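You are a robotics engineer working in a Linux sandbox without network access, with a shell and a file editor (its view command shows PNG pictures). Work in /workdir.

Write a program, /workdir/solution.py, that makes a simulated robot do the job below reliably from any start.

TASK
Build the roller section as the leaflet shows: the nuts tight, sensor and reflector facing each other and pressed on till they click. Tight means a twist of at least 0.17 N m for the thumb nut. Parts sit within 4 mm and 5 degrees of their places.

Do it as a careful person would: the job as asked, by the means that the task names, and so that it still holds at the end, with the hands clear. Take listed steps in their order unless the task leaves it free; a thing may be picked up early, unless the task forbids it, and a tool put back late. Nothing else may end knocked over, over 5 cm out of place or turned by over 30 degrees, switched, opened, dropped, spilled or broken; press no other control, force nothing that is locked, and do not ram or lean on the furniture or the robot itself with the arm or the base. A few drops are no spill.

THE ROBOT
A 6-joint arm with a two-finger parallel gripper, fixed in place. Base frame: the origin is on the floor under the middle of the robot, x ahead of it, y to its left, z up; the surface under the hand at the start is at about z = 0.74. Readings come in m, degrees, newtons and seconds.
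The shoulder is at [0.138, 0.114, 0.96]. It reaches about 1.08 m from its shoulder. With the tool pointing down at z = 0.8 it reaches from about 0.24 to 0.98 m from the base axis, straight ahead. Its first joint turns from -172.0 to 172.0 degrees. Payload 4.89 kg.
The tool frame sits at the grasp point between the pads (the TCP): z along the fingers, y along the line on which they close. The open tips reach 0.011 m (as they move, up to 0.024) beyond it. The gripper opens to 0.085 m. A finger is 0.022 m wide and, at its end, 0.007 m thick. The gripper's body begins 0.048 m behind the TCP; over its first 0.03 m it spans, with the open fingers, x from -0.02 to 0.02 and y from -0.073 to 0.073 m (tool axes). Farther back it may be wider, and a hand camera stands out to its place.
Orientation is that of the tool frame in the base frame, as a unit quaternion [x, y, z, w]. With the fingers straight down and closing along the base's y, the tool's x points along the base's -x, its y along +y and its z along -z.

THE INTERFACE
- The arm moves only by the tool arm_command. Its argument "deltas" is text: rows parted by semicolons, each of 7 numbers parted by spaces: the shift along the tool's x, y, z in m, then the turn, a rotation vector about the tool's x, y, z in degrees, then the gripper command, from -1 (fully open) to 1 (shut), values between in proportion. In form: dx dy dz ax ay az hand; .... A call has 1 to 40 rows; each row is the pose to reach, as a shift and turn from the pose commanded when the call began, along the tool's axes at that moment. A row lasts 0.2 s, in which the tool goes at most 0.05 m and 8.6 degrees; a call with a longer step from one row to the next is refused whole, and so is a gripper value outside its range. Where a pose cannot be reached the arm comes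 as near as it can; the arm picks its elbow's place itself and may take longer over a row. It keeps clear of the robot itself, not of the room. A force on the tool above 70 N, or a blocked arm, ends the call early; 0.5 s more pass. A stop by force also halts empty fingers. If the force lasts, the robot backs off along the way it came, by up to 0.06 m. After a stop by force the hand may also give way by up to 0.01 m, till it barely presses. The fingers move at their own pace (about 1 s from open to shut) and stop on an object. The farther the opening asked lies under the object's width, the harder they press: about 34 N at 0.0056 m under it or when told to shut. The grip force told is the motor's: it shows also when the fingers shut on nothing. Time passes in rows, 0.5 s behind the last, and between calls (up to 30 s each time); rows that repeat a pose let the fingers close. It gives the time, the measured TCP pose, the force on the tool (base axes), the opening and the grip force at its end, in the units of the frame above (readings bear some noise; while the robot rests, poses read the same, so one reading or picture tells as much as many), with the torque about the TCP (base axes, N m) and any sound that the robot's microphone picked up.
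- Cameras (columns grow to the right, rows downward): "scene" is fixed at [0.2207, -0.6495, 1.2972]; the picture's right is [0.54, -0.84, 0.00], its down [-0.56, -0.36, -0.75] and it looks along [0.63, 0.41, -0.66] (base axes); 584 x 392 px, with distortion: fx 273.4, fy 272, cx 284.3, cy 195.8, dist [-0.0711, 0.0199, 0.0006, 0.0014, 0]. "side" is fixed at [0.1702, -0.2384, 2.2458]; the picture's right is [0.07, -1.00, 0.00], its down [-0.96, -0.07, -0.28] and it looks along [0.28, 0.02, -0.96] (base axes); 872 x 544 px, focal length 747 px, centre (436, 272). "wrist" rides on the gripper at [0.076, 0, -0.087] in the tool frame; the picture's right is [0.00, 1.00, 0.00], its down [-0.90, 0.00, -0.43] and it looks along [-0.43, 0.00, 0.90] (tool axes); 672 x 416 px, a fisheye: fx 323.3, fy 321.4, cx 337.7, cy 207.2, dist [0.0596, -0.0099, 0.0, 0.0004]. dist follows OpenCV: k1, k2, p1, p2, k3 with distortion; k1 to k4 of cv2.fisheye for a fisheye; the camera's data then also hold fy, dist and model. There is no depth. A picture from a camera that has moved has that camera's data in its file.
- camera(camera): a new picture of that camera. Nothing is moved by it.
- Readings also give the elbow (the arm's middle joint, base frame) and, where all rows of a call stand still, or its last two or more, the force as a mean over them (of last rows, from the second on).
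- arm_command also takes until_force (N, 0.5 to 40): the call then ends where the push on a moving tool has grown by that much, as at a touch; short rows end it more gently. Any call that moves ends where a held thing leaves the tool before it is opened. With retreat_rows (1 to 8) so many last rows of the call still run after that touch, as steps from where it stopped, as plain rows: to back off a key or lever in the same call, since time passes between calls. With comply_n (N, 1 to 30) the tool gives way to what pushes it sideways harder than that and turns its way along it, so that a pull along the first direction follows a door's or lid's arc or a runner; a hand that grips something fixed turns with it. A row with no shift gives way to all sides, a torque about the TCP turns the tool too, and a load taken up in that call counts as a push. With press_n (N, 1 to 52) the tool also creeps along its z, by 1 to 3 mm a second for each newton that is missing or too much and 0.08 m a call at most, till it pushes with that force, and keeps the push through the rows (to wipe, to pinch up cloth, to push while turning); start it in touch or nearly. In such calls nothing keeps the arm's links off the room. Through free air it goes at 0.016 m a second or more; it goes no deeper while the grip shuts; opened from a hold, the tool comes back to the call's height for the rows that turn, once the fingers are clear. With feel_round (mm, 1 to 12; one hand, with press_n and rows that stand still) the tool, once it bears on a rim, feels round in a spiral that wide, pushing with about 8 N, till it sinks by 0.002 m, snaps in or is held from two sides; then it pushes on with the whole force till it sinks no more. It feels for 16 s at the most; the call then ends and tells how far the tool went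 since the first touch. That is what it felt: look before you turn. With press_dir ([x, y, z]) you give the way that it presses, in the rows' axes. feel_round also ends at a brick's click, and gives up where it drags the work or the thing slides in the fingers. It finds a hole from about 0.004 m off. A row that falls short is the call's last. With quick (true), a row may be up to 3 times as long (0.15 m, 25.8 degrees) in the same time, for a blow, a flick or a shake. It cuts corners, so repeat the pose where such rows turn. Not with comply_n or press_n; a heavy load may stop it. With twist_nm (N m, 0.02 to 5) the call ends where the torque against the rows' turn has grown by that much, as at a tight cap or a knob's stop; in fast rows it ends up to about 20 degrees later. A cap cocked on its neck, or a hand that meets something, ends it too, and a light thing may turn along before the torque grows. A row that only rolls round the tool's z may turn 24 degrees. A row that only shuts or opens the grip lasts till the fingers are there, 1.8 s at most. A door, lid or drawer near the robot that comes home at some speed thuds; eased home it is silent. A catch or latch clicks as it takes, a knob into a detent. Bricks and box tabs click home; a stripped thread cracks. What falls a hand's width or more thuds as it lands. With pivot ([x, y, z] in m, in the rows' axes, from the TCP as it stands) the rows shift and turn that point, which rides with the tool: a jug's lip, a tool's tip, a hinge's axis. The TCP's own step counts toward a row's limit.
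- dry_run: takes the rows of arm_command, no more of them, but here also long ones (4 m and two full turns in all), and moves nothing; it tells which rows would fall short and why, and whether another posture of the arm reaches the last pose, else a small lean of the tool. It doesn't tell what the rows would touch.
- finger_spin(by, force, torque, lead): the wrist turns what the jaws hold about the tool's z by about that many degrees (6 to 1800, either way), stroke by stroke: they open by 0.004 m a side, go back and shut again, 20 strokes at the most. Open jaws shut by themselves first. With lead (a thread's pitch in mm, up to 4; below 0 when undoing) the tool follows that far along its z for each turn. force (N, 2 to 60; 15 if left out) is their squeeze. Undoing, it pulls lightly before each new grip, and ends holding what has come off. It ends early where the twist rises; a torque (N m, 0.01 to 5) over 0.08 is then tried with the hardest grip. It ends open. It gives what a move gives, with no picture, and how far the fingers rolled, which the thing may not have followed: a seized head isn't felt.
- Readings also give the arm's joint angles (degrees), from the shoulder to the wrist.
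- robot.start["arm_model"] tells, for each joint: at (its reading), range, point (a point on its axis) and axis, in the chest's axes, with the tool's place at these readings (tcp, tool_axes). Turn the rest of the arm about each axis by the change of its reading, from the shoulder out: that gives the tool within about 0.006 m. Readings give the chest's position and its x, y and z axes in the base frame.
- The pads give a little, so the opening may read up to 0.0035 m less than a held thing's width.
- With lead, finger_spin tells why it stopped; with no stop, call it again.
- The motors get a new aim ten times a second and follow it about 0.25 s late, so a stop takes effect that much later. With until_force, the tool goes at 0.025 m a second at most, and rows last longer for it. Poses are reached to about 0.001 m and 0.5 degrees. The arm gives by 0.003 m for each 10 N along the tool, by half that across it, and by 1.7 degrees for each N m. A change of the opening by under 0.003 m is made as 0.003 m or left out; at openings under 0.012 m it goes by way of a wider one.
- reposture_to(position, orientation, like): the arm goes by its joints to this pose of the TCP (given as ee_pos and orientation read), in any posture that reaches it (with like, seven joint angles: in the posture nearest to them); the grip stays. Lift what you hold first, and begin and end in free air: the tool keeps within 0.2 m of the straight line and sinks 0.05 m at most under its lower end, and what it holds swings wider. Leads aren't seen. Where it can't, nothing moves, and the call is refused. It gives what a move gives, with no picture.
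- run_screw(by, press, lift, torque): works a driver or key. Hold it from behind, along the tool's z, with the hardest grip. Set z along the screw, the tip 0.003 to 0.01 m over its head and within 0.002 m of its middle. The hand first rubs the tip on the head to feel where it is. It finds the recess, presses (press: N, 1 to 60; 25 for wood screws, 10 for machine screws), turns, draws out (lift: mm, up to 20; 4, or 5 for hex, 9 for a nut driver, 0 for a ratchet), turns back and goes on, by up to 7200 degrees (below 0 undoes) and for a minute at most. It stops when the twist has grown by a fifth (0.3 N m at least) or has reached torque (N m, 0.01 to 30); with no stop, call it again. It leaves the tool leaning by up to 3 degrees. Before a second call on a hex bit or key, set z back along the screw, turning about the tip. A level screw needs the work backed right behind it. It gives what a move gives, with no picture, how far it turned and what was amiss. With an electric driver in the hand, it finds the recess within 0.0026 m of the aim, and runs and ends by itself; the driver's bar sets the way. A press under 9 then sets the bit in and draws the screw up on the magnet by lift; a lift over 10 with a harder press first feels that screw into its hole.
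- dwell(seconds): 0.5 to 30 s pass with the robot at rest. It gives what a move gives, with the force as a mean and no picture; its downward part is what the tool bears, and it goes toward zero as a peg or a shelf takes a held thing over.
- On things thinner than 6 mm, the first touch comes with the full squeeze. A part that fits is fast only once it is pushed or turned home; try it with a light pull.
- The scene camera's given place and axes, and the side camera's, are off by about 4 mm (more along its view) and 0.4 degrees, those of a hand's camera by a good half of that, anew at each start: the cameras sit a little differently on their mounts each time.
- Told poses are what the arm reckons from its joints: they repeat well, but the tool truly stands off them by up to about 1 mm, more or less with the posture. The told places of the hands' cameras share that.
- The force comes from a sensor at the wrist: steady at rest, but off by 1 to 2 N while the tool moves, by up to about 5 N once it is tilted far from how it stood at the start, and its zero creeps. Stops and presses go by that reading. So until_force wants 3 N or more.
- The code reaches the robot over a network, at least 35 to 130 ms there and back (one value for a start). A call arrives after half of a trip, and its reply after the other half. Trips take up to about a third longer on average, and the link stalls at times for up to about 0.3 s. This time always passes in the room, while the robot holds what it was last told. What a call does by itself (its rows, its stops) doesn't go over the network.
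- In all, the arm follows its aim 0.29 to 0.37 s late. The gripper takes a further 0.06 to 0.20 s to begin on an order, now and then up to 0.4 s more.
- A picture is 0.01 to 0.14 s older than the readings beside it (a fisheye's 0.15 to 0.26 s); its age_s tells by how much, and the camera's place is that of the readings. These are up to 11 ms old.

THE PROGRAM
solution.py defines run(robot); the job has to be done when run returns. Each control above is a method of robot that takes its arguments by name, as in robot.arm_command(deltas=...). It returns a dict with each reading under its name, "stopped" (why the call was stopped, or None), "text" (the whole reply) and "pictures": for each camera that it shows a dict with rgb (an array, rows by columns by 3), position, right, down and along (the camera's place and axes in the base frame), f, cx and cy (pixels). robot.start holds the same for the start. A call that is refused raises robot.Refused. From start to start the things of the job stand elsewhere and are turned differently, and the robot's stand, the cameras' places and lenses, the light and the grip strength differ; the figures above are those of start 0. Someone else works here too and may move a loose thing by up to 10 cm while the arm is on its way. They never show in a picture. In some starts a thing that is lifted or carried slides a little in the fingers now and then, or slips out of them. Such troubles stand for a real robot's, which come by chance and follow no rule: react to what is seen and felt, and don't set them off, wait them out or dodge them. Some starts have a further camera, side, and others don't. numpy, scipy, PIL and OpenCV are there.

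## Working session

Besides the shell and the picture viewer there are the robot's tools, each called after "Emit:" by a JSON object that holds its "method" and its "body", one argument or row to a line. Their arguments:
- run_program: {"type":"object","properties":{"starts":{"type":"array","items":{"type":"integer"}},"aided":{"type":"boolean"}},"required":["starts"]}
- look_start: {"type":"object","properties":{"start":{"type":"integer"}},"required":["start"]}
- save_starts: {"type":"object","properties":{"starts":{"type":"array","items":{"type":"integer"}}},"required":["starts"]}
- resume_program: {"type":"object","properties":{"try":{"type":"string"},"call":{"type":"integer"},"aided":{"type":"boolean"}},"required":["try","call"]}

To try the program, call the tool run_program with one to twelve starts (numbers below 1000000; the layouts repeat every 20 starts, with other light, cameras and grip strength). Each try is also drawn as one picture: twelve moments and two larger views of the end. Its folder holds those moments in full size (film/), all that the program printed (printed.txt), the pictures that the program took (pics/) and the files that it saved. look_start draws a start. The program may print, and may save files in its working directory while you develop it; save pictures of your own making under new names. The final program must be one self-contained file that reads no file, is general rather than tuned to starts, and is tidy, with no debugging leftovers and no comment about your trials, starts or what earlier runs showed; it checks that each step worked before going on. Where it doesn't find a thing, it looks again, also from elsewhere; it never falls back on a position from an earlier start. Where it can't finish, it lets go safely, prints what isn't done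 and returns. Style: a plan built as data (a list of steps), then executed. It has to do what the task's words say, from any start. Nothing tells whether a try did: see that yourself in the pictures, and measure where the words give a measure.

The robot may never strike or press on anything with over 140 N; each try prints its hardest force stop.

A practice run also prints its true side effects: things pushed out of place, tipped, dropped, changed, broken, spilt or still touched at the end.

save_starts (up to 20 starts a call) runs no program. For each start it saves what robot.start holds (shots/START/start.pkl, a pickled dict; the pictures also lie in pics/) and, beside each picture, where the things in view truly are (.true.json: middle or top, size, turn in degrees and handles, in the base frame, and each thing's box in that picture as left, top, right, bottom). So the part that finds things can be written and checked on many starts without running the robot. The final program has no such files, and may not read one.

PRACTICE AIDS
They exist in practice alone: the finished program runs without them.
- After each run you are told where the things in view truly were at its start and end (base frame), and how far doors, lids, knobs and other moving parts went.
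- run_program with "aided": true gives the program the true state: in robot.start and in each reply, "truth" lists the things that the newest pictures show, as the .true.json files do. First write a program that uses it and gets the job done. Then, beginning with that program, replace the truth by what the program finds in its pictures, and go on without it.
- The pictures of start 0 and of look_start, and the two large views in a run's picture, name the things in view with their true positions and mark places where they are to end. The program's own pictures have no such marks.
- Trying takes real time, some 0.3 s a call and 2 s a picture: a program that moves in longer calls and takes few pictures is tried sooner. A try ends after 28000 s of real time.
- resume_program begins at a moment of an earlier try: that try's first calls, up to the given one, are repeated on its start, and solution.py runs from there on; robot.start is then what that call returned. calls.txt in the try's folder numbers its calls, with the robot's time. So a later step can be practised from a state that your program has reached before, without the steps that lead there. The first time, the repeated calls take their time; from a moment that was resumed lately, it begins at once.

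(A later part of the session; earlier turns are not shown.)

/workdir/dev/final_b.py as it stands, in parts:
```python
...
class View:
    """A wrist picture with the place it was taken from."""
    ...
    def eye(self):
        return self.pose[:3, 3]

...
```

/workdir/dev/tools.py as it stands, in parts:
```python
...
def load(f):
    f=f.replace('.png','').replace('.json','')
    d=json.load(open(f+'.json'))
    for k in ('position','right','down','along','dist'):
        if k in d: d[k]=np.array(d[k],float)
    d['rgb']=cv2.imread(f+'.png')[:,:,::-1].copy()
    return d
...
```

View /workdir/v/a.png

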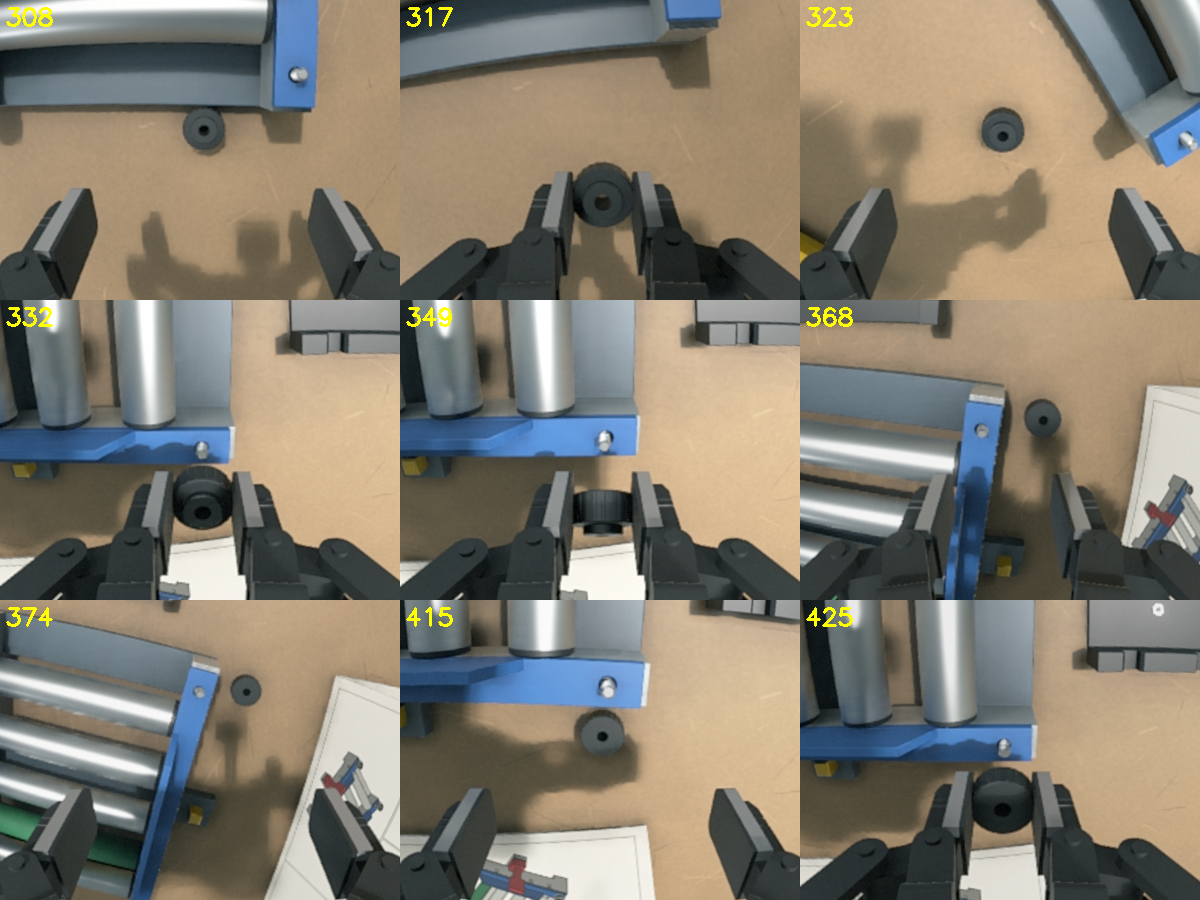

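```bash
cd /workdir/dev; cat core.py | head -40; cat t_ud.py; cat > t_ud2.py <<'EOF'
from core import *
import glob, json
run='/workdir/runs/037_start74'
calls=[int(l.split()[0]) for l in open(run+'/calls.txt') if 'camera' in l]
files=sorted(glob.glob(run+'/pics/*_wrist.png'))[1:]
def V(c,op=0.085,col=None):
    f=files[calls.index(c)]; d=json.load(open(f[:-4]+'.json')); d['rgb']=cv2.imread(f)[:,:,::-1]; return View(d,op,np.eye(4),col)
print(json.load(open(files[0][:-4]+'.json')))
EOF
python3 t_ud2.py
```

```text
import glob,sys
sys.path.insert(0,'/workdir/dev')
exec(compile(''.join(open(f).read() for f in sorted(glob.glob('/workdir/src/*.py'))),'solution','exec'))
from tools import load,pics,stack
np.set_printoptions(precision=4,suppress=True,linewidth=200)
def draw(view,items,sc=2,crop=None,reach=None,gamma=0.8):
    im=cv2.resize((255*(view.rgb[:,:,::-1]/255.)**gamma).astype(np.uint8),None,fx=sc,fy=sc,interpolation=cv2.INTER_CUBIC)
    for shape,pose in items:
        p,t=shape.edges(apply(inverse(pose),view.eye)); uv=view.project(apply(pose,p)); ok=view.shows(uv)
        for (u,v),o in zip(uv,ok):
            cv2.circle(im,(int(round(((u+.5)*sc-.5)*16)),int(round(((v+.5)*sc-.5)*16))),14,(0,255,0) if o else (0,0,255),-1,cv2.LINE_AA,4)
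    if crop is not None:
        if isinstance(crop,int):
            c=view.project(apply(items[0][1],items[0][0].corners.mean(0))); c=np.clip(c,crop,np.array([672,416])-crop).astype(int); crop=(c[0]-crop,c[1]-crop,c[0]+crop,c[1]+crop)
        im=im[crop[1]*sc:crop[3]*sc,crop[0]*sc:crop[2]*sc]
    return im
import json,pickle
def truth(start):
    T={}
    for c in ['side','scene','wrist']:
        for t in json.load(open(f'/workdir/shots/{start%20}/pics/000_{c}.true.json'))['things']: T[(t['name'],tuple(t['centre']))]=t
    out=[]
    for (n,c),t in T.items():
        if n=='roller frame': out.append((n,FRAME,flat((c[0],c[1],0.74),t['yaw'])))
        elif n.endswith('roller'): out.append((n,ROLLER,flat(c,t['yaw'])))
        elif n=='side guide': out.append((n,GUIDE,flat((c[0],c[1],0.74),t['yaw'])))
        elif n=='thumb nut': out.append((n,NUT,flat((c[0],c[1],0.74))))
        elif n=='beam sensor': out.append((n,SENSOR,flat(c,t['yaw'])@turn(X,90)@shift(z=-.045)))
        elif n=='reflector': out.append((n,REFLECTOR,flat(c,t['yaw'])@turn(X,96)@shift(z=-.046)))
    return out
def maskpic(v):
    im=np.zeros_like(v.rgb)
    for k,c in [('solid',(70,70,70)),('grey',(160,160,160)),('dark',(255,0,255)),('blue',(255,80,0)),('green',(0,200,0)),('yellow',(0,220,220)),('red',(0,0,255))]:
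        im[v.colours[k]]=c
    im[~v.clear]//=3
    return im
def trace(*a): print(*a)
def sketch(*a): pass
def true_held(*a): pass
def keep_state(w): pass
from core import *
run='019_start0'; S=states(run); ims=[]
p=(0.5679,-0.3552,0.74)
def test(ns):
  vs=[moment(run,n)[0] for n in ns]
  for rest in (THUMB_NUT.rests[0],THUMB_NUT.rests[2]):
    r=fit(NUT,flat(p)@THUMB_NUT.resting(rest),vs)
    print(ns,rest[2,2],middle_of(NUT,r.pose),'l%.2f s%.2f f%.2f'%(likeness(THUMB_NUT,r.pose,vs),r.support,r.firmness))
test((409,413))
test((483,493))
ns=[n for n in sorted(S) if 387<n<=407]
vs=[moment(run,n)[0] for n in ns]
pose=flat(p)
for n,v in zip(ns,vs): print(n,v.eye-p, v.shows(v.project(np.array([p]))), any(v is b for b in best_views(vs,NUT,pose)))
test(ns[:3]); test(ns)
# dimensions
vs=[moment(run,n)[0] for n in (409,413)]
for rc in (7.3,7.5,7.7):
  for h in (5,5.3,5.7,6):
    for top in (15.7,16):
      sh=Shape(rods=[(2,(0,0),12.5,h,top),(2,(0,0),rc,0.2,h)],holes=[(2,(0,0),2.9,l) for l in (0.2,top)],spacing=1)
      r=fit(sh,flat(p)@shift(z=top*MM)@turn(X,180),vs); print(rc,h,top,'%.2f'%r.support)
{'position': [0.6194, 0.2201, 1.1893], 'right': [-0.1332, 0.9911, 0.0018], 'down': [0.9709, 0.1301, 0.2013], 'along': [0.1993, 0.0285, -0.9796], 'f': 323.3, 'cx': 337.7, 'cy': 207.2, 'fy': 321.4, 'dist': [0.0596, -0.0099, 0.0, 0.0004], 'model': 'fisheye', 'age_s': 0.24}
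```

```bash
cd /workdir; ls; ls dev src; cmp solution.py dev/final_b.py && echo same; wc -l src/*.py; cat dev/t_ud2.py
```

```text
__pycache__
dev
pics
runs
shots
solution.py
src
start0
v
dev:
base.py
col.py
core.py
drop.py
drop2.py
e1.py
e2.py
e3.py
e4.py
e5.py
e6.py
e7.py
ed.py
final_a.py
final_b.py
frame_fit.pkl
leaf.py
leaf2.py
log.py
meas.py
meas2.py
mk
mkfinal
mkres
mont.py
nospin.py
plot.py
src_013
src_023
st
t_find.py
t_frame.py
t_frame2.py
t_guide.py
t_held.py
t_lead.py
t_leaf.py
t_mh.py
t_model.py
t_model2.py
t_nut.py
t_nut2.py
t_plan.py
t_roll.py
t_sens.py
t_sheet.py
t_show.py
t_steel.py
t_tr.py
t_ud.py
t_ud2.py
tools.py
tr
tt.py
x_guide.py
x_guide2.py
x_guide3.py

src:
a_geometry.py
b_shapes.py
c_parts.py
d_view.py
e_fit.py
f_find.py
g_arm.py
h_scene.py
i_worker.py
j_job.py
same
   92 src/a_geometry.py
  110 src/b_shapes.py
  120 src/c_parts.py
  185 src/d_view.py
  115 src/e_fit.py
  185 src/f_find.py
  146 src/g_arm.py
  314 src/h_scene.py
  323 src/i_worker.py
  198 src/j_job.py
 1788 total
from core import *
import glob, json
run='/workdir/runs/037_start74'
calls=[int(l.split()[0]) for l in open(run+'/calls.txt') if 'camera' in l]
files=sorted(glob.glob(run+'/pics/*_wrist.png'))[1:]
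def V(c,op=0.085,col=None):
    f=files[calls.index(c)]; d=json.load(open(f[:-4]+'.json')); d['rgb']=cv2.imread(f)[:,:,::-1]; return View(d,op,np.eye(4),col)
print(json.load(open(files[0][:-4]+'.json')))
```

```bash
cd /workdir; cat src/e_fit.py src/f_find.py
```

```text
# ---------------------------------------------------------------- fitting drawings to pictures

# How far a fit may move a thing: along x, y, z (m) and about them (radians).
ON_BENCH = (0.02, 0.02, 0.0003, 0.001, 0.001, 0.2)
ON_THINGS = (0.01, 0.01, 0.005, 0.1, 0.1, 0.2)
ON_SEAT = (0.003, 0.003, 0.002, 0.02, 0.02, 0.05)
ON_STUD = (0.001, 0.001, 0.001, 0.001, 0.001, 0.001)
FRAME_PLAY = (0.005, 0.005, 0.0005, 0.002, 0.002, 0.03)
HELD_STILL = (0.002, 0.001, 0.0007, 0.006, 0.01, 0.006)
HELD_SLID = (0.01, 0.001, 0.01, 0.006, 0.1, 0.006)


@dataclass
class Fit:
    """A pose, the share of the drawing's edges that the pictures bear out, and that share where it is least."""
    pose: np.ndarray
    support: float
    firmness: float


def middle_of(shape, pose):
    return apply(pose, (shape.corners.min(0) + shape.corners.max(0)) / 2)


def fit(shape, pose, views, spread=ON_BENCH, pivot=None, hidden_by=(), search=0.003, outline=0.0):
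    """Moves a pose onto the pictures' edges, as far as spread allows along and about the pivot's axes.

    It looks for edges up to search away, and before that for the thing's outline up to outline away.
    """
    pivot = shift(*middle_of(shape, pose)) if pivot is None else pivot
    base, values = inverse(pivot) @ pose, np.zeros(6)
    eyes = [inverse(view.pose) @ pivot for view in views]
    grain = min(view.grain(pivot[:3, 3]) for view in views)
    widest = np.clip(search / grain, 3.0, 16.0)
    stages = [(match_outline, max(4, round(outline / grain * part))) for part in (1, 0.7, 0.4) if outline]
    stages += [(match_edges, round(2 * reach) / 2) for reach in np.geomspace(widest, 1.5, 2 + int(widest ** 0.5))]
    for matcher, reach in stages + stages[-1:]:
        matches = [matcher(view, shape, pose, reach, hidden_by) for view in views]
        weights = np.concatenate([match.weights for match in matches])

        def errors(step):
            moved = twist(step) @ base
            return np.concatenate([m.errors(view, eye @ moved) for m, view, eye in zip(matches, views, eyes)])

        values = solve(errors, values, 0.3 * weights / reach, spread, 0.8 * reach, rounds=3)
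        pose = pivot @ twist(values) @ base
    close = np.minimum(3 * weights, 1) * np.exp(-0.5 * (errors(values) / math.hypot(0.55, 0.17 * MM / grain)) ** 2)
    ways = unit(np.array([errors(values + step) - errors(values) for step in np.eye(6)[:3] * 1e-5]).T)[:, :2]
    shares = np.linalg.eigvals(np.linalg.solve(ways.T @ ways + 2 * np.eye(2), ways.T * close @ ways))
    if shape.axis is not None:
        pose = pose @ turn(shape.axis, math.degrees(untwist(inverse(pose) @ pivot @ base)[3:] @ shape.axis))
    return Fit(pose, close.sum() / (len(close) + 10), shares.real.min())


def calibrate(views, pose, mount):
    """The camera's true seat on the hand, and the frame's pose, from several views of the bare frame."""
    values = np.r_[untwist(mount), np.zeros(4)]
    spread = (0.003, 0.003, 0.004, 0.005, 0.005, 0.005, 0.02, 0.02, 0.0001, 0.1)

    def frame_at(step):
        return pose @ flat(step[6:9], math.degrees(step[9]))

    for reach in (6, 4, 3, 2, 1.5, 1.5):
        matches = [match_edges(view, FRAME, frame_at(values), reach) for view in views]

        def errors(step):
            seat, frame = twist(step), frame_at(step)
            return np.concatenate([m.errors(view, inverse(view.told @ seat) @ frame)
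                                   for m, view in zip(matches, views)])

        weights = np.concatenate([match.weights for match in matches])
        values = solve(errors, values, 0.05 * weights / reach, spread, 0.7 * reach)
        for view in views:
            view.pose = view.told @ twist(values)
    return twist(values), frame_at(values)


def likeness(kind, pose, views, hidden_by=()):
    """How well the thing's outline, at that pose, encloses its colour in the pictures: 0 to 1."""
    right = wrong = own = 0.0
    for view in views:
        outline = np.clip(view.project(apply(pose, kind.shape.points)), 0, view.clear.shape[::-1])
        grain = view.grain(middle_of(kind.shape, pose))
        rim = max(4 * MM, 4 * grain)
        low, high = outline.min(0) - 1.5 * rim / grain, outline.max(0) + 1.5 * rim / grain
        pitch = max(1, round(np.prod(high - low) ** 0.5 / 70))
        pixels = np.mgrid[int(low[0]):int(high[0]):pitch, int(low[1]):int(high[1]):pitch].reshape(2, -1).T
        ends = view.on_level(pixels, apply(pose, kind.shape.corners)[:, 2].min() - rim)
        seen = view.shows(pixels) & covers(kind.shape, pose, view, ends, rim)
        for shape, place in hidden_by:
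            ends_above = view.on_level(pixels[seen], middle_of(kind.shape, pose)[2])
            seen[seen] = ~covers(shape, place, view, ends_above, grain)
        pixels, ends = pixels[seen], ends[seen]
        inside = covers(kind.shape, pose, view, ends, -min(grain, 1.5 * MM))
        outside = ~covers(kind.shape, pose, view, ends, grain)
        coloured = view.shows(pixels, kind.colour)
        filled = coloured | view.shows(pixels, 'solid') | view.shows(pixels, 'black')
        right += pitch ** 2 * (inside & filled).sum()
        wrong += pitch ** 2 * ((inside & ~filled) | (outside & coloured)).sum()
        own += pitch ** 2 * (inside & coloured).sum()
    return min(right, 2.5 * own) / (right + wrong + 10)


def marks_agree(kind, pose, views):
    """Whether the faces that show have the colour they should have."""
    votes = 0
    for point, normal, colour, coloured in kind.marks:
        point = apply(pose, np.array([point]) * MM)
        for view in views:
            pixel = view.project(point)
            if unit(view.eye - point[0]) @ pose[:3, :3] @ normal > 0.35 and view.shows(pixel)[0]:
                votes += 1 if view.shows(pixel, colour)[0] == coloured else -1
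    return votes >= 0


# ---------------------------------------------------------------- finding things

CELL = 0.0025


def plan_grid(low, high, level):
    x, y = np.meshgrid(np.arange(low[0], high[0], CELL), np.arange(low[1], high[1], CELL), indexing='ij')
    return np.dstack([x, y, np.full_like(x, level)])


def edge_maps(image, floor):
    """Where the image has edges: the cosine and the sine of twice their angle."""
    down, right = (np.atleast_3d(cv2.Sobel(image, -1, *order)) / 8 for order in ((0, 1), (1, 0)))
    energy = (down ** 2 + right ** 2).mean(2) + floor ** 2
    return [(down ** 2 - right ** 2).mean(2) / energy, 2 * (down * right).mean(2) / energy]


def plan_of(views, grid, colours):
    """Maps from above: for each colour 1 where it lies, -1 where it doesn't, 0 where unseen; then the edges."""
    maps, total = np.zeros((len(colours) + 2, *grid.shape[:2]), np.float32), 1e-3
    for view in views:
        pixels = view.project(grid)
        weight = unit(view.eye - grid)[..., 2] ** 8 * view.shows(pixels)
        edges = edge_maps(sample(cv2.GaussianBlur(view.soft, (0, 0), 1.0), pixels), 0.25)
        maps += weight * np.array([2 * view.shows(pixels, colour) - 1 for colour in colours] + edges)
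        total = total + weight
    return np.float32(maps / total)


def tops(things, points):
    """The height of the uppermost of the things over each point, or else that of the point."""
    eye = points.reshape(-1, 3).mean(0) + 50 * Z
    depths = [shape.depths(apply(inverse(pose), points.reshape(-1, 3)), apply(inverse(pose), eye))
              for shape, pose in things]
    return eye[2] + np.min(depths, 0).reshape(points.shape[:-1]) * (points[..., 2] - eye[2])


def stencils(shape, pose, yaws):
    """For each yaw, weights for the thing's footprint, for a rim round it and for its outline's edges."""
    size = int(np.linalg.norm(apply(pose, shape.corners)[:, :2], axis=1).max() / CELL) + 5
    grid = plan_grid([-size * CELL] * 2, [(size + 0.5) * CELL] * 2, -0.002)
    footprint = np.float32(tops([(shape, pose)], grid) > -0.001)
    widened = cv2.dilate(footprint, cv2.getStructuringElement(cv2.MORPH_ELLIPSE, (7, 7)))
    for yaw in yaws:
        rotation = cv2.getRotationMatrix2D((size, size), yaw, 1.0)
        inside, rim = (cv2.warpAffine(part, rotation, part.shape) for part in (footprint, widened - footprint))
        edges = edge_maps(cv2.GaussianBlur(inside, (0, 0), 0.6), 0.25)
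        yield [inside / inside.sum(), rim / rim.sum(), *(edges / np.hypot(*edges).sum())]


def candidates(kind, rest, views, area, level, count, taken=(), shape=None, yaws=None):
    """The places (flat poses) within the area where the thing's footprint suits the maps best."""
    shape = shape or kind.shape
    yaws = np.arange(0, 180, kind.yaw_step) if yaws is None else yaws
    corners = apply(rest, shape.corners)
    border = np.linalg.norm(corners[:, :2], axis=1).max() + 0.01
    grid = plan_grid(area[0] - border, area[1] + border, level + 0.5 * corners[:, 2].max())
    own, solid, *edges = plan_of(views, grid, (kind.colour, 'solid'))
    layers = [(own + solid) / 2, -0.7 * own, *edges]
    merit = np.array([sum(cv2.filter2D(layer, -1, weights, borderType=cv2.BORDER_CONSTANT)
                          for layer, weights in zip(layers, stencil)) for stencil in stencils(shape, rest, yaws)])
    best = merit.max(0) * ((grid[..., :2] >= area[0]) & (grid[..., :2] <= area[1])).all(2)
    best *= (cv2.dilate(own, np.ones((7, 7))) > 0) | (shape is FRAME)
    for other, place in taken:
        best[best > 0.6] *= ~other.holds(apply(inverse(place), grid[best > 0.6]), 0.003)
    found = []
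    while len(found) < count and best.max() > 0.6:
        cell = np.unravel_index(best.argmax(), best.shape)
        found.append(flat((*grid[cell][:2], level), yaws[merit[:, cell[0], cell[1]].argmax()]))
        local = apply(inverse(found[-1] @ rest), grid.reshape(-1, 3))
        near = shape.holds(local, 0.012 if shape is not ROLLER else -0.005).reshape(best.shape)
        best[near | (np.linalg.norm(grid - grid[cell], axis=2) < 0.015)] = 0
    return found


def dropped(shape, pose, things, bench):
    """The pose that the thing comes to when it sinks straight down onto the other things."""
    middle, points = middle_of(shape, pose), apply(pose, shape.hull)
    floor = tops(things, points * (1, 1, 0) + bench * Z)
    ups = unit(np.mgrid[-0.6:0.61:0.03, -0.6:0.61:0.03, 1:2].reshape(3, -1).T)
    heights = (floor - ups @ (points - middle).T).max(1)
    best = np.argmin(heights + 0.002 * np.linalg.norm(ups[:, :2], axis=1))
    tilt = turn(unit(np.cross(ups[best], Z)), math.degrees(math.acos(min(1.0, ups[best, 2]))))
    return shift(*middle[:2], heights[best]) @ tilt @ shift(*-middle) @ pose


@dataclass
class Sighting:
    pose: np.ndarray
    merit: float
    likeness: float
    support: float
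    firmness: float

    @property
    def sure(self):
        return self.likeness > 0.65 and self.support > 0.45 and self.firmness > 0.3


def best_views(views, shape, pose, count=3):
    """The views that show most of the thing, from close by and from above."""
    points = apply(pose, shape.points[::5])
    worth = [(view.shows(view.project(points)) * unit(view.eye - points)[:, 2] ** 2).mean()
             / view.grain(points.mean(0)) for view in views]
    return [views[i] for i in np.argsort(worth)[::-1][:count] if worth[i] >= 0.5 * max(worth)]


def judge(kind, pose, views, hidden_by=(), **options):
    """Fits a guess to the pictures and rates the result."""
    views = best_views(views, kind.shape, pose)
    result = fit(kind.shape, pose, views, hidden_by=hidden_by, **options)
    if kind.shape is ROLLER:
        result.pose = result.pose @ turn(Y, heading(result.pose[2, [2, 0]]))
    alike = likeness(kind, result.pose, views, hidden_by)
    merit = (alike + result.support) * (1.0 if marks_agree(kind, result.pose, views) else 0.7)
    return Sighting(result.pose, merit, alike, result.support, result.firmness)


def guesses(kind, views, area, level, count, taken):
    """For each likely place at that level, the poses that a thing of the kind could have there."""
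    for standing, turns in ((True, kind.turns), (False, (0, 180))):
        rests = [kind.resting(rest) for rest in kind.rests if (abs(rest[2, 2]) > 0.9) == standing]
        for place in candidates(kind, rests[0], views, area, level, count, taken) if rests else ():
            yield [place @ turn(Z, yaw) @ rest for rest in rests for yaw in turns]


def ranked(sightings):
    return sorted(sightings, key=lambda sighting: -sighting.merit)


def find(kind, views, area, bench, count, things=()):
    """Sightings of things of a kind that rest on the bench within the area, the likeliest first."""
    return ranked(ranked(judge(kind, pose, views, things, outline=0.012) for pose in poses)[0]
                  for poses in guesses(kind, views, area, bench, count, things))


def find_fallen(kind, views, area, bench, count, things):
    """Sightings of things of a kind that lie on or against other things, the likeliest first."""
    alike = [thing for thing in things if thing[0] is LEAFLET or (kind is STEEL_ROLLER and thing[0] is not RACK)]
    masked, sightings = [without(view, alike) for view in views], []
    for height in (0.008, 0.025, 0.045):
        for poses in guesses(kind, masked, area, bench + height, count, things):
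            rests = [dropped(kind.shape, pose, things, bench) for pose in poses]
            sightings += ranked(judge(kind, rest, views, things, spread=ON_THINGS, search=0.007)
                                for rest, pose in zip(rests, poses)
                                if middle_of(kind.shape, rest)[2] > middle_of(kind.shape, pose)[2] - height + 0.002)[:1]
    return ranked(sightings)


def polish(kind, seen, views, things):
    """The best sighting that can be had by starting from poses all round one of a fallen thing."""
    for _ in range(2):
        middle = shift(*middle_of(kind.shape, seen.pose))
        nudges = [twist(step) for step in np.vstack([np.eye(6), -np.eye(6)]) * np.repeat((0.006, 0.05), 3)]
        seen = ranked([seen] + [judge(kind, middle @ nudge @ inverse(middle) @ seen.pose, views, things,
                                      spread=ON_THINGS) for nudge in nudges])[0]
    return seen


def find_bench(views, level):
    """The corners of the bench's top."""
    grid = plan_grid((0.15, -1.0), (1.4, 1.0), level)
    _, labels, sizes, _ = cv2.connectedComponentsWithStats(np.uint8(plan_of(views, grid, ('solid',))[0] < -0.5))
    top = grid[labels == 1 + sizes[1:, cv2.CC_STAT_AREA].argmax(), :2]
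    return np.percentile(top, (0.3, 99.7), axis=0)


def find_leaflet(views, area, bench):
    """The leaflet, by the lower edge of its sheet, which faces the robot."""
    places = candidates(THE_LEAFLET, np.eye(4), views, area + [(0.15, 0.2), (-0.05, -0.2)], bench, 6,
                        shape=LEAFLET_FOOT, yaws=np.arange(-135, -44, 3))
    sightings = [judge(THE_LEAFLET, place, views, search=0.006, outline=0.03) for place in places]
    return sorted(sightings, key=lambda sighting: -sighting.support)


def find_rack(views, area, bench):
    """The full rack, by the brake roller that lies in one of its slots."""
    seat = shift(z=RACK_LEVEL * MM)
    sightings = []
    for place in candidates(BRAKE_ROLLER, seat, views, area, bench, 2):
        place = judge(BRAKE_ROLLER, place @ seat, views, search=0.008).pose @ inverse(seat)
        sightings += [judge(THE_RACK, place @ shift(x * MM), views, outline=0.006) for x in SLOTS]
    return ranked(sightings)
```

```bash
cd /workdir; cat src/c_parts.py src/h_scene.py
```

```text
# ---------------------------------------------------------------- the kit (mm, in each part's own axes)
# The frame's x runs along its rails, its y towards the yellow peg, its z up from the bench.

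SLOTS = (-100, -50, 0, 50, 100)
BRAKE_SLOT = 50
STUDS = [(x, y) for y in (-93, 93) for x in (-130, 130)]
RAIL_TOP, STUD_TOP, AXLE_LEVEL, BAR_TOP, PEG_TOP, PEG_Y = 47, 61.5, 39, 12, 25.5, 124
FLANGE, RACK_LEVEL = 6, 24
ROLLER_STEPS = ((15, 77.6), (14.95, 81), (4.1, 96.3))


def frame_shape():
    solids = [box(-17.8, 17.8, -139.7, 139.7, 1, BAR_TOP), box(-147.7, -112, -103, 103, 1, BAR_TOP),
              box(112, 147.7, -103, 103, 1, BAR_TOP), box(-5.8, 5.8, PEG_Y - 5.8, PEG_Y + 5.8, BAR_TOP, PEG_TOP),
              box(-10.8, 10.8, -PEG_Y - 2.8, -PEG_Y + 2.8, BAR_TOP, PEG_TOP)]
    cuts = [-147.7] + [x + half for x in SLOTS for half in (-4.5, 4.5)] + [147.7]
    for y0, y1 in ((-103, -83), (83, 103)):
        solids.append(box(cuts[0], cuts[-1], y0, y1, BAR_TOP, 35))
        for a, b in zip(cuts[::2], cuts[1::2]):
            first, last = a + (1.6 if a > cuts[0] else 0), b - (1.6 if b < cuts[-1] else 0)
            solids.append(prism([(35, a), (43.5, a), (RAIL_TOP, first), (RAIL_TOP, last), (43.5, b), (35, b)],
                                1, y0, y1))
    return Shape(solids, [(2, stud, 2.3, RAIL_TOP, STUD_TOP) for stud in STUDS], spacing=3)


def rack_shape(rollers):
    cuts = [-122.5] + [x + half for x in SLOTS for half in (-6, 6)] + [122.5]
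    solids = [box(-115, 115, -85, 85, 0, 4)]
    for y0, y1 in ((-97, -85), (85, 97)):
        solids += [box(cuts[0], cuts[-1], y0, y1, 0, 20)]
        solids += [box(a, b, y0, y1, 20, 26) for a, b in zip(cuts[::2], cuts[1::2])]
    rods = [(1, (RACK_LEVEL, x), radius, -half, half) for x in rollers for radius, half in ROLLER_STEPS]
    return Shape(solids, rods, spacing=3)


FRAME = frame_shape()
RACK, FULL_RACK = rack_shape(()), rack_shape(SLOTS)
LEAFLET = Shape([prism([(-96, 0), (96, 0), (40, 265)], 0, -210, 210)], spacing=6)
LEAFLET_FOOT = Shape([box(-210, 210, -96, -66, 0, 1)])
ROLLER = Shape(rods=[(1, (0, 0), radius, -half, half) for radius, half in ROLLER_STEPS])
GUIDE = Shape([box(-145, 145, -10, 10, 0.4, FLANGE),
               prism([(FLANGE, -94.7), (30.1, -80), (30.1, 80), (FLANGE, 94.7)], 1, -10, -4.9)],
              holes=[(2, (x, 0), 3.6, FLANGE) for x in (-130, 130)])
NUT = Shape(rods=[(2, (0, 0), 12.5, 5.1, 15.7), (2, (0, 0), 7.5, 0.2, 5.1)],
            holes=[(2, (0, 0), 2.9, level) for level in (0.2, 15.7)], spacing=1)
SENSOR = Shape([box(-16.8, 16.8, -13.6, 13.6, 0, 20), box(-8.9, 8.9, -8.9, 8.9, 20, 58.5),
                box(-14.4, 14.4, -11.3, 11.1, 58.5, 89.8)], [(1, (73.4, 0), 9.7, -13.5, -11.3)], spacing=1.2)
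REFLECTOR = Shape([box(-17.8, 17.8, -13.7, 13.7, 0, 19.3), box(-8.8, 8.8, -5.1, 5.1, 19.3, 56.6),
                   box(-19.6, 19.6, -5.2, 5, 56.6, 91.7), box(-17.2, 17.2, 5, 6.3, 58.8, 89.6)], spacing=1.2)


@dataclass
class Site:
    """Where a part can be gripped: a point and a line across it (its own axes), with sizes in mm.

    The finger tips go past the point by depth, but stay over the bench by floor. The camera
    should be on the side that outlook points to, where it sees an end of the part.
    """
    point: tuple
    across: np.ndarray
    width: float
    depth: float
    cost: float = 0.0
    floor: float = 2.0
    rolls: tuple = (0,)
    outlook: tuple = (0, 0, 0)


@dataclass(eq=False)
class Kind:
    """A kind of thing: its drawing, its colour, the ways it can rest and the faces that tell them apart.

    Turns are those about the upright that leave its footprint much the same when it stands.
    """
    name: str
    shape: Shape
    colour: str
    rests: tuple = (np.eye(4),)
    yaw_step: float = 3.0
    turns: tuple = (0, 180)
    marks: tuple = ()
    sites: tuple = ()

    def resting(self, rest):
        """Its pose when it rests that way with its middle over the origin."""
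        corners = apply(rest, self.shape.corners)
        middle = (corners.min(0) + corners.max(0)) / 2
        return shift(-middle[0], -middle[1], -corners[:, 2].min()) @ rest


def post_kind(name, shape, colour, face, tilts, head, foot, neck):
    """Sensor and reflector: a head on a foot. Tilts tell how it lies on its faces and on its sides."""
    rests = (np.eye(4), turn(X, tilts[0]), turn(X, -tilts[1]),
             turn(X, tilts[2]) @ turn(Z, 90), turn(X, tilts[2]) @ turn(Z, -90))
    marks = tuple(((0, side * head[1] / 2, 74), side * Y, colour, side != face) for side in (1, -1))
    sites = (Site((0, 0, 70), X, head[0], 9), Site((0, 0.75 * face, 70), Y, head[1], 9, 12),
             Site((0, 0, 10), X, foot[0], 9, 20), Site((0, 0, 10), Y, foot[1], 9, 20),
             Site((0, 0, 10), Z, 19.6, -neck, 30))
    return Kind(name, shape, colour, rests, 10.0, (0, 90, 180, 270), marks, sites)


THE_FRAME = Kind('frame', FRAME, 'grey',
                 marks=tuple(((0, side * PEG_Y, PEG_TOP), Z, 'yellow', side > 0) for side in (1, -1)))
THE_RACK = Kind('rack', FULL_RACK, 'solid')
THE_LEAFLET = Kind('leaflet', LEAFLET, 'solid')
ROLLER_SITES = tuple(Site((0, y, 0), X, width, depth, abs(y) + 12 - depth, outlook=y * Y) for y, width, depth in
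                     [(y, 30, depth) for y in (0, -25, 25, -50, 50) for depth in (12, 5)] + [(-94, 8, 5), (94, 8, 5)])
BRAKE_ROLLER = Kind('brake roller', ROLLER, 'green', turns=(0,), sites=ROLLER_SITES)
STEEL_ROLLER = Kind('steel roller', ROLLER, 'steel', turns=(0,), sites=ROLLER_SITES)
GUIDE_SITES = tuple(Site((x, y, z), across, width, depth, abs(abs(x) - 45) / 2, 8, (0, 15, -15, 28, -28), x * X)
                    for y, z, across, width, depth in ((-7.5, 20, Y, 5, 10.5), (4, 3.2, Z, 5.6, 6))
                    for x in (-45, 45, -60, 60, -25, 25, 0))
SIDE_GUIDE = Kind('side guide', GUIDE, 'blue', (np.eye(4), turn(X, 90), turn(X, -121.7)), 2.0, sites=GUIDE_SITES)
NUT_SITES = (*(Site((0, 0, 10), turn(Z, yaw)[:3, 0], 25, depth, 8 * (7.5 - depth))
               for yaw in range(0, 180, 15) for depth in (7.5, 5.5, 3)), Site((0, 0, 8), Z, 15.5, 7.5, 30))
THUMB_NUT = Kind('thumb nut', NUT, 'dark', (np.eye(4), turn(X, 90), turn(X, 180)), 15.0, (0,), sites=NUT_SITES)
BEAM_SENSOR = post_kind('sensor', SENSOR, 'yellow', -1, (90, 91.4, 91.9), (30, 25.6), (34, 28), 13.5)
THE_REFLECTOR = post_kind('reflector', REFLECTOR, 'red', 1, (96.5, 96, 88), (39.5, 11.4), (36, 28), 11.5)


# ---------------------------------------------------------------- what stands where, and what the hand clears

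def block_points(x, y, z, pitch):
    """Points on the surface of a block given by its three ranges (mm)."""
    axes = [np.linspace(low, high, 1 + math.ceil((high - low) / pitch)) for low, high in (x, y, z)]
    points = np.stack(np.meshgrid(*axes), -1).reshape(-1, 3)
    return points[((points == points.min(0)) | (points == points.max(0))).any(1)] * MM


HOVER, LIFT, ROLL_OVER = 0.07, 0.04, 0.029
LEANS = (0, 15, -15, 30, -30, 45, -45, -53, -60)
BALL = unit(block_points((-1, 1), (-1, 1), (-1, 1), 0.5))
HAND_BODY = np.vstack([block_points((-20, 20), (-63, 63), (-78, -48), 12),
                       block_points((-38, 38), (-48, 48), (-150, -78), 14),
                       block_points((38, 98), (-28, 28), (-120, -70), 12),
                       block_points((-42, 42), (-42, 42), (-240, -150), 22)])


@functools.lru_cache(maxsize=64)
def finger_points(opening):
    tip, inner = tip_reach(opening) / MM, opening / 2 / MM
    finger = np.vstack([block_points((-11, 11), (inner, inner + 7.5), (tip - 14, tip), 5),
                        block_points((-11, 11), (inner, inner + 10.5), (tip - 24, tip - 16), 6),
                        block_points((-11, 11), (inner, inner + 14), (tip - 36, tip - 26), 7),
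                        block_points((-14, 14), (inner, inner + 31), (-70, tip - 36), 10)])
    return np.vstack([finger, finger * (1, -1, 1)])


@dataclass(eq=False)
class Part:
    kind: Kind
    pose: np.ndarray

    @property
    def middle(self):
        return middle_of(self.kind.shape, self.pose)

    @property
    def bottom(self):
        return apply(self.pose, self.kind.shape.corners)[:, 2].min()

    @property
    def toppled(self):
        """Whether this is a guide that lies on its wall, or like a roof on the edges of wall and flange."""
        return self.kind is SIDE_GUIDE and self.pose[2, 2] < 0.2 and abs(self.pose[2, 0]) < 0.2

    def ridge(self):
        """The highest point of a toppled guide's middle, and the direction in which it rolls upright."""
        way = unit(self.pose[:3, 2] * (-1, -1, 0))
        return max(apply(self.pose, GUIDE.corners * (0, 1, 1)), key=lambda corner: corner @ (Z - 0.2 * way)), way


@dataclass
class Grip:
    """A tool pose at which to shut the fingers on a part, and the part's pose in the tool's axes then."""
    pose: np.ndarray
    held: np.ndarray
    width: float
    opening: float
    roll: float
    cost: float


@dataclass
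class Transfer:
    """A grip, and where the part goes with it: to a seat on the frame, or else to a pose on the bench.

    With a drag the part isn't lifted: the shut fingers press on it and slide or roll it by that shift.
    """
    grip: Grip
    seat: np.ndarray = None
    spot: np.ndarray = None
    drag: np.ndarray = None


def grips_on(part, level, leans):
    """Ways to grip a part where it rests, leaning about the line between the pads or rolled across it."""
    for site in part.kind.sites:
        across, point = part.pose[:3, :3] @ site.across, apply(part.pose, np.array(site.point) * MM)
        slope = math.degrees(math.asin(np.clip(across[2], -1, 1)))
        if abs(slope) > (8 if part.kind.shape is NUT else 35):
            continue
        width = site.width * MM
        opening = width + (0.008 if part.kind.shape is ROLLER else 0.015)
        for side, lean, roll in itertools.product((-1, 1), leans, site.rolls if len(leans) > 1 else (0,)):
            facing = flat(point, heading(across) - 90 * side)
            square = facing @ turn(X, side * slope) @ turn(Y, 180 - lean)
            pose = facing @ turn(X, side * slope * (abs(slope) > 10) + roll) @ turn(Y, 180 - lean)
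            corner = 0.011 * abs(pose[2, 0]) + (opening / 2 + 0.007) * abs(pose[2, 1])
            too_low = max(0.0, level + site.floor * MM + corner - point[2] - site.depth * MM * pose[2, 2])
            if too_low > (max(site.depth, 0) + 4) * MM:
                continue
            away = pose[2, :3] if part.kind.shape is NUT else Z / pose[2, 2]
            back = shift(*(site.depth * MM - tip_reach(width)) * Z + too_low * away)
            blind = pose[:3, 0] @ part.pose[:3, :3] @ site.outlook < 0
            cost = site.cost + 0.5 * abs(lean) + 1.5 * abs(roll) + abs(slope) + 40 * blind
            yield Grip(pose @ back, inverse(square @ back) @ part.pose, width, opening, roll, cost)


@dataclass
class Scene:
    kinematics: Kinematics
    level: float = 0.74
    area: np.ndarray = None
    frame: np.ndarray = None
    fixtures: list = field(default_factory=list)
    loose: list = field(default_factory=list)
    fitted: list = field(default_factory=list)

    def assembly(self):
        """The parts that sit on the frame, as shapes with poses."""
        return [(kind.shape, self.frame @ seat) for kind, seat in self.fitted]

    def obstacles(self, without=None):
        frame = [] if self.frame is None else [(FRAME, self.frame)] + self.assembly()
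        return frame + self.fixtures + [(part.kind.shape, part.pose) for part in self.loose if part is not without]

    def touches(self, points, margin, without=None):
        low, high = points.min(0) - margin, points.max(0) + margin
        for shape, pose in self.obstacles(without):
            corners = apply(pose, shape.corners)
            if (corners.max(0) > low).all() and (corners.min(0) < high).all():
                near = points[points[:, 2] < corners[:, 2].max() + margin]
                if shape.holds(apply(inverse(pose), near), margin).any():
                    return True
        return False

    def has_room(self, shape, pose):
        """Whether a thing at that pose would be clear of the bench and of the other things."""
        middle = middle_of(shape, pose)
        core = middle + 0.7 * (apply(pose, shape.hull) - middle)
        return core[:, 2].min() > self.level - 0.003 and not self.touches(np.vstack([core, middle]), -0.0015)

    def admits(self, pose, opening, margin, without=None, load=None):
        """Whether the arm reaches the pose with its fingers and load that far from all things."""
        if not self.kinematics.reaches(pose):
            return False
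        wrist = self.kinematics.solve(pose)[1][1:]
        body = np.vstack([apply(pose, HAND_BODY), (wrist[:, None] + 0.06 * BALL).reshape(-1, 3)])
        ends = apply(pose, finger_points(opening) if load is None else np.vstack([finger_points(opening), load]))
        return (body[:, 2].min() > self.level + 0.015 and ends[:, 2].min() > self.level + margin - 0.004
                and not self.touches(ends, margin, without) and not self.touches(body, max(margin, 0.012), without))

    def route(self, start, goal, opening, load=None):
        """Waypoints from one pose in free air to another, no higher than they have to be."""
        inward = unit((self.kinematics.base - (start[:3, 3] + goal[:3, 3]) / 2) * (1, 1, 0))
        lowest = min(start[2, 3], goal[2, 3])
        for margin, height, detour in itertools.product((0.018, 0.008), np.arange(0, 0.32, 0.02), (0, 0.08, 0.16)):
            ends = [raised(pose, max(0, lowest + height - pose[2, 3])) for pose in (start, goal)]
            line = self.kinematics.line(*ends)
            waypoints = [ends[0], shift(*inward * detour) @ line[len(line) // 2], ends[1]] if detour else ends
            poses = [pose for a, b in zip(waypoints, waypoints[1:]) for pose in self.kinematics.line(a, b, 0.02)]
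            risers = self.kinematics.line(start, ends[0], 0.02) + self.kinematics.line(ends[1], goal, 0.02)
            if (all(self.admits(pose, opening, margin, load=load) for pose in poses)
                    and all(self.admits(pose, opening, 0.002, load=load) for pose in risers)):
                return waypoints + [goal]
        return None

    def low_route(self, start, goal, opening, load):
        """A route that keeps the load low over the bench for as long as the way is free."""
        ends = []
        for end in raised(goal, start[2, 3] - goal[2, 3]), shift(*(goal - start)[:2, 3]) @ start:
            level = self.kinematics.line(start, end, 0.02)
            free = list(itertools.takewhile(lambda pose: self.admits(pose, opening, 0.011, load=load), level))
            ends += free[-1:] if len(free) == len(level) else free[:-2][-1:]
        for end in sorted(ends, key=lambda end: np.dot(gap(end, goal), (1, 0.0003))):
            rest = self.route(end, goal, opening, load)
            if rest:
                return [end] + rest
        return self.route(start, goal, opening, load)

    def grips(self, part, leans=(0,), rest=None):
        """The grips that can be had on a part, the best first; with rest, those that can set it down so."""
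        grips = grips_on(part, self.level, leans)
        if rest is not None:
            grips = [grip for grip in grips if self.clears_bench(part.kind.resting(rest) @ inverse(grip.held), grip)]
        for grip in sorted(grips, key=lambda grip: grip.cost):
            if (self.kinematics.reaches(raised(grip.pose, LIFT)) and self.admits(grip.pose, grip.opening, 0.001)
                    and self.admits(grip.pose @ shift(z=-HOVER), FULL_OPENING, 0.008)):
                grip.cost += 0 if self.admits(grip.pose, grip.opening, 0.0045, part) else 15
                yield grip

    def spinning_grips(self, foot, now):
        """Upright tool poses round a nut whose foot is at that point, the nearest to the present one first."""
        for yaw in sorted(range(-180, 180, 30), key=abs):
            pose = hand_pose(foot + 0.035 * Z, heading(-now[:, 0]) + yaw)
            if self.kinematics.reaches(pose) and self.admits(raised(pose, 0.05), 0.04, 0.008):
                yield pose

    @staticmethod
    def clears_bench(pose, grip):
        return (pose[2, 2] < -0.49 and apply(pose, HAND_BODY)[:, 2].min() > 0.015
                and apply(pose, finger_points(grip.opening))[:, 2].min() > 0.001)

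    def is_free(self, points, margin, without=None):
        """Whether the points are well on the bench and outside the boxes round all things."""
        for shape, pose in self.obstacles(without):
            local = apply(inverse(pose), points)
            if ((local > shape.low.min(0) - margin) & (local < shape.high.max(0) + margin)).all(1).any():
                return False
        return bool(((points[:, :2] > self.area[0] + 0.05) & (points[:, :2] < self.area[1] - 0.05)).all())

    def spots(self, part, room):
        """Points of the bench within easy reach that have that much room round them, the handiest first."""
        points = plan_grid(*self.area, self.level)[::12, ::12].reshape(-1, 3)
        unhandy = abs(np.linalg.norm((points - self.kinematics.base)[:, :2], axis=1) - 0.62)
        from_edge = abs(points[:, None, :2] - self.area).min((1, 2))
        costs = (np.linalg.norm(points - part.middle, axis=1) + 1.5 * np.maximum(unhandy - 0.1, 0)
                 + 2 * np.maximum(0.15 - from_edge, 0))
        return (points[i] for i in np.argsort(costs) if unhandy[i] < 0.2 and self.is_free(points[i:i + 1], room, part))

    def to_seat(self, part, seats):
        """The transfer with an upright hand that needs the least turning of the wrist, if there is one."""
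        options = []
        for grip, seat in itertools.product(self.grips(part) if part.pose[2, 2] > 0.6 else (), seats):
            goal = self.frame @ seat @ inverse(grip.held)
            if goal[2, 2] < -0.9 and self.kinematics.reaches(goal) and self.kinematics.reaches(raised(goal, HOVER)):
                rolls = [self.kinematics.solve(pose)[0][5] for pose in (grip.pose, goal)]
                options.append((grip.cost + 0.02 * (abs(rolls[1]) + abs(rolls[1] - rolls[0])), goal, grip, seat))
        return next((Transfer(grip, seat) for _, goal, grip, seat in sorted(options, key=lambda option: option[0])
                     if self.admits(goal, grip.opening, 0.001, part)), None)

    def dragging(self, part, points, drag, spot):
        """The transfer that sets the shut fingers on a toppled guide, at the first point with room, and drags."""
        for point, yaw in itertools.product(points, (90, -90)):
            pose = hand_pose(point + (tip_reach(0) + 0.008) * Z, heading(part.pose[:, 0]) + yaw)
            low = [shift(*share * drag - 0.02 * Z) @ pose for share in np.linspace(0, 1, 6)]
            if (all(self.admits(passed, 0.0, 0.002, part) for passed in low)
                    and self.admits(raised(pose, HOVER), FULL_OPENING, 0.008)):
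                return Transfer(Grip(pose, inverse(pose) @ part.pose, 0, 0, 0, 0), spot=spot, drag=drag)
        return None

    def rolling_over(self, part):
        """The transfer that rights a toppled guide where it lies, if there is room for that.

        The finger tips take the ridge near their rear edge, so that the wall can rise behind them.
        """
        if not part.toppled:
            return None
        ridge, way = part.ridge()
        spot = flat((*(ridge + 0.013 * way)[:2], max(part.bottom, self.level)), heading(part.pose[:, 0]))
        if self.touches(apply(raised(spot, 0.01), GUIDE.hull), 0.008, part):
            return None
        points = [ridge + 0.008 * way + along * part.pose[:3, 0] for along in (0, 0.03, -0.03, 0.06, -0.06)]
        return self.dragging(part, points, ROLL_OVER * way, spot)

    def sliding_clear(self, part):
        """The transfer that slides a toppled guide over the bench to where it can be rolled over."""
        ridge, way = part.ridge()
        points = [ridge - back * way + along * part.pose[:3, 0] for along in (0, 0.025, -0.025) for back in (0, 0.008)]
        for length, yaw in itertools.product((0.03, 0.05, 0.08, 0.12, 0.18), (180, 135, -135, 90, -90)):
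            drag = apply(turn(Z, yaw), length * way)
            spots = [shift(*drag + slack * way) @ part.pose for slack in (0, 0.008)]
            swept = np.vstack([apply(part.pose, GUIDE.hull) + share * drag for share in np.linspace(0.1, 1, 10)])
            if (inside(part.middle + drag, self.area + [[0.1], [-0.1]]) and not self.touches(swept, -0.001, part)
                    and all(self.supposing(part, spot, lambda: self.rolling_over(part)) for spot in spots)):
                transfer = self.dragging(part, points, drag, spots[0])
                if transfer:
                    return transfer
        return None

    def settings_down(self, part, grips, rest, room=0.05):
        """Transfers by one of the grips that leave the part resting that way at a free place, the best first."""
        for point in itertools.islice(self.spots(part, room), 60 if grips else 0):
            options = []
            for spot in (flat(point, yaw) @ part.kind.resting(rest) for yaw in range(0, 360, 20)):
                if self.is_free(apply(spot, part.kind.shape.hull), 0.03, part):
                    goals = [(grip, spot @ inverse(grip.held)) for grip in grips]
                    options += [(grip.cost + 0.1 * gap(grip.pose, goal)[1] + 100 * (1 + goal[2, 2]), goal, grip, spot)
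                                for grip, goal in goals if self.kinematics.reaches(goal, 1.5)]
            possible = (Transfer(grip, spot=spot) for _, goal, grip, spot in sorted(options, key=lambda o: o[0])
                        if self.kinematics.reaches(raised(goal, HOVER)) and self.admits(goal, grip.opening, 0.003, part)
                        and self.admits(goal @ shift(z=-HOVER), grip.opening, 0.008, part))
            yield from itertools.islice(possible, 12)

    def to_bench(self, part, grips, rest, useful):
        """The best of those transfers after which the part is in a useful place, if there is one."""
        return next((transfer for transfer in itertools.islice(self.settings_down(part, grips, rest), 100)
                     if self.supposing(part, transfer.spot, useful)), None)

    @staticmethod
    def supposing(part, pose, question):
        """The answer to the question if the part were at that pose."""
        actual, part.pose = part.pose, pose
        answer = question()
        part.pose = actual
        return answer

    def transfer(self, part, seats):
        """The next move on a part's way: to its seat, else into an upright or handier rest on the bench, or aside."""
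        upright = part.kind.rests[0]

        def seating():
            return self.to_seat(part, seats)

        def turning(rest=upright):
            return list(itertools.islice(self.grips(part, LEANS, rest), 8))

        def handy():
            return seating() or self.rolling_over(part) or turning()

        transfer = seating()
        if part.toppled and part.bottom < self.level + 0.005:
            transfer = self.rolling_over(part) or self.sliding_clear(part)
        transfer = transfer or self.to_bench(part, turning(), upright, seating)
        rests = sorted(part.kind.rests, key=lambda rest: -rest[2, :3] @ part.pose[2, :3])
        for rest in rests:
            transfer = transfer or self.to_bench(part, turning(rest), rest, handy)
        for room in (0.13, 0.08):
            transfer = transfer or next((aside for aside in self.settings_down(part, turning(rests[0]), rests[0], room)
                                         if gap(aside.spot, part.pose)[0] > 0.08), None)
        return transfer or self.rolling_over(part)
```

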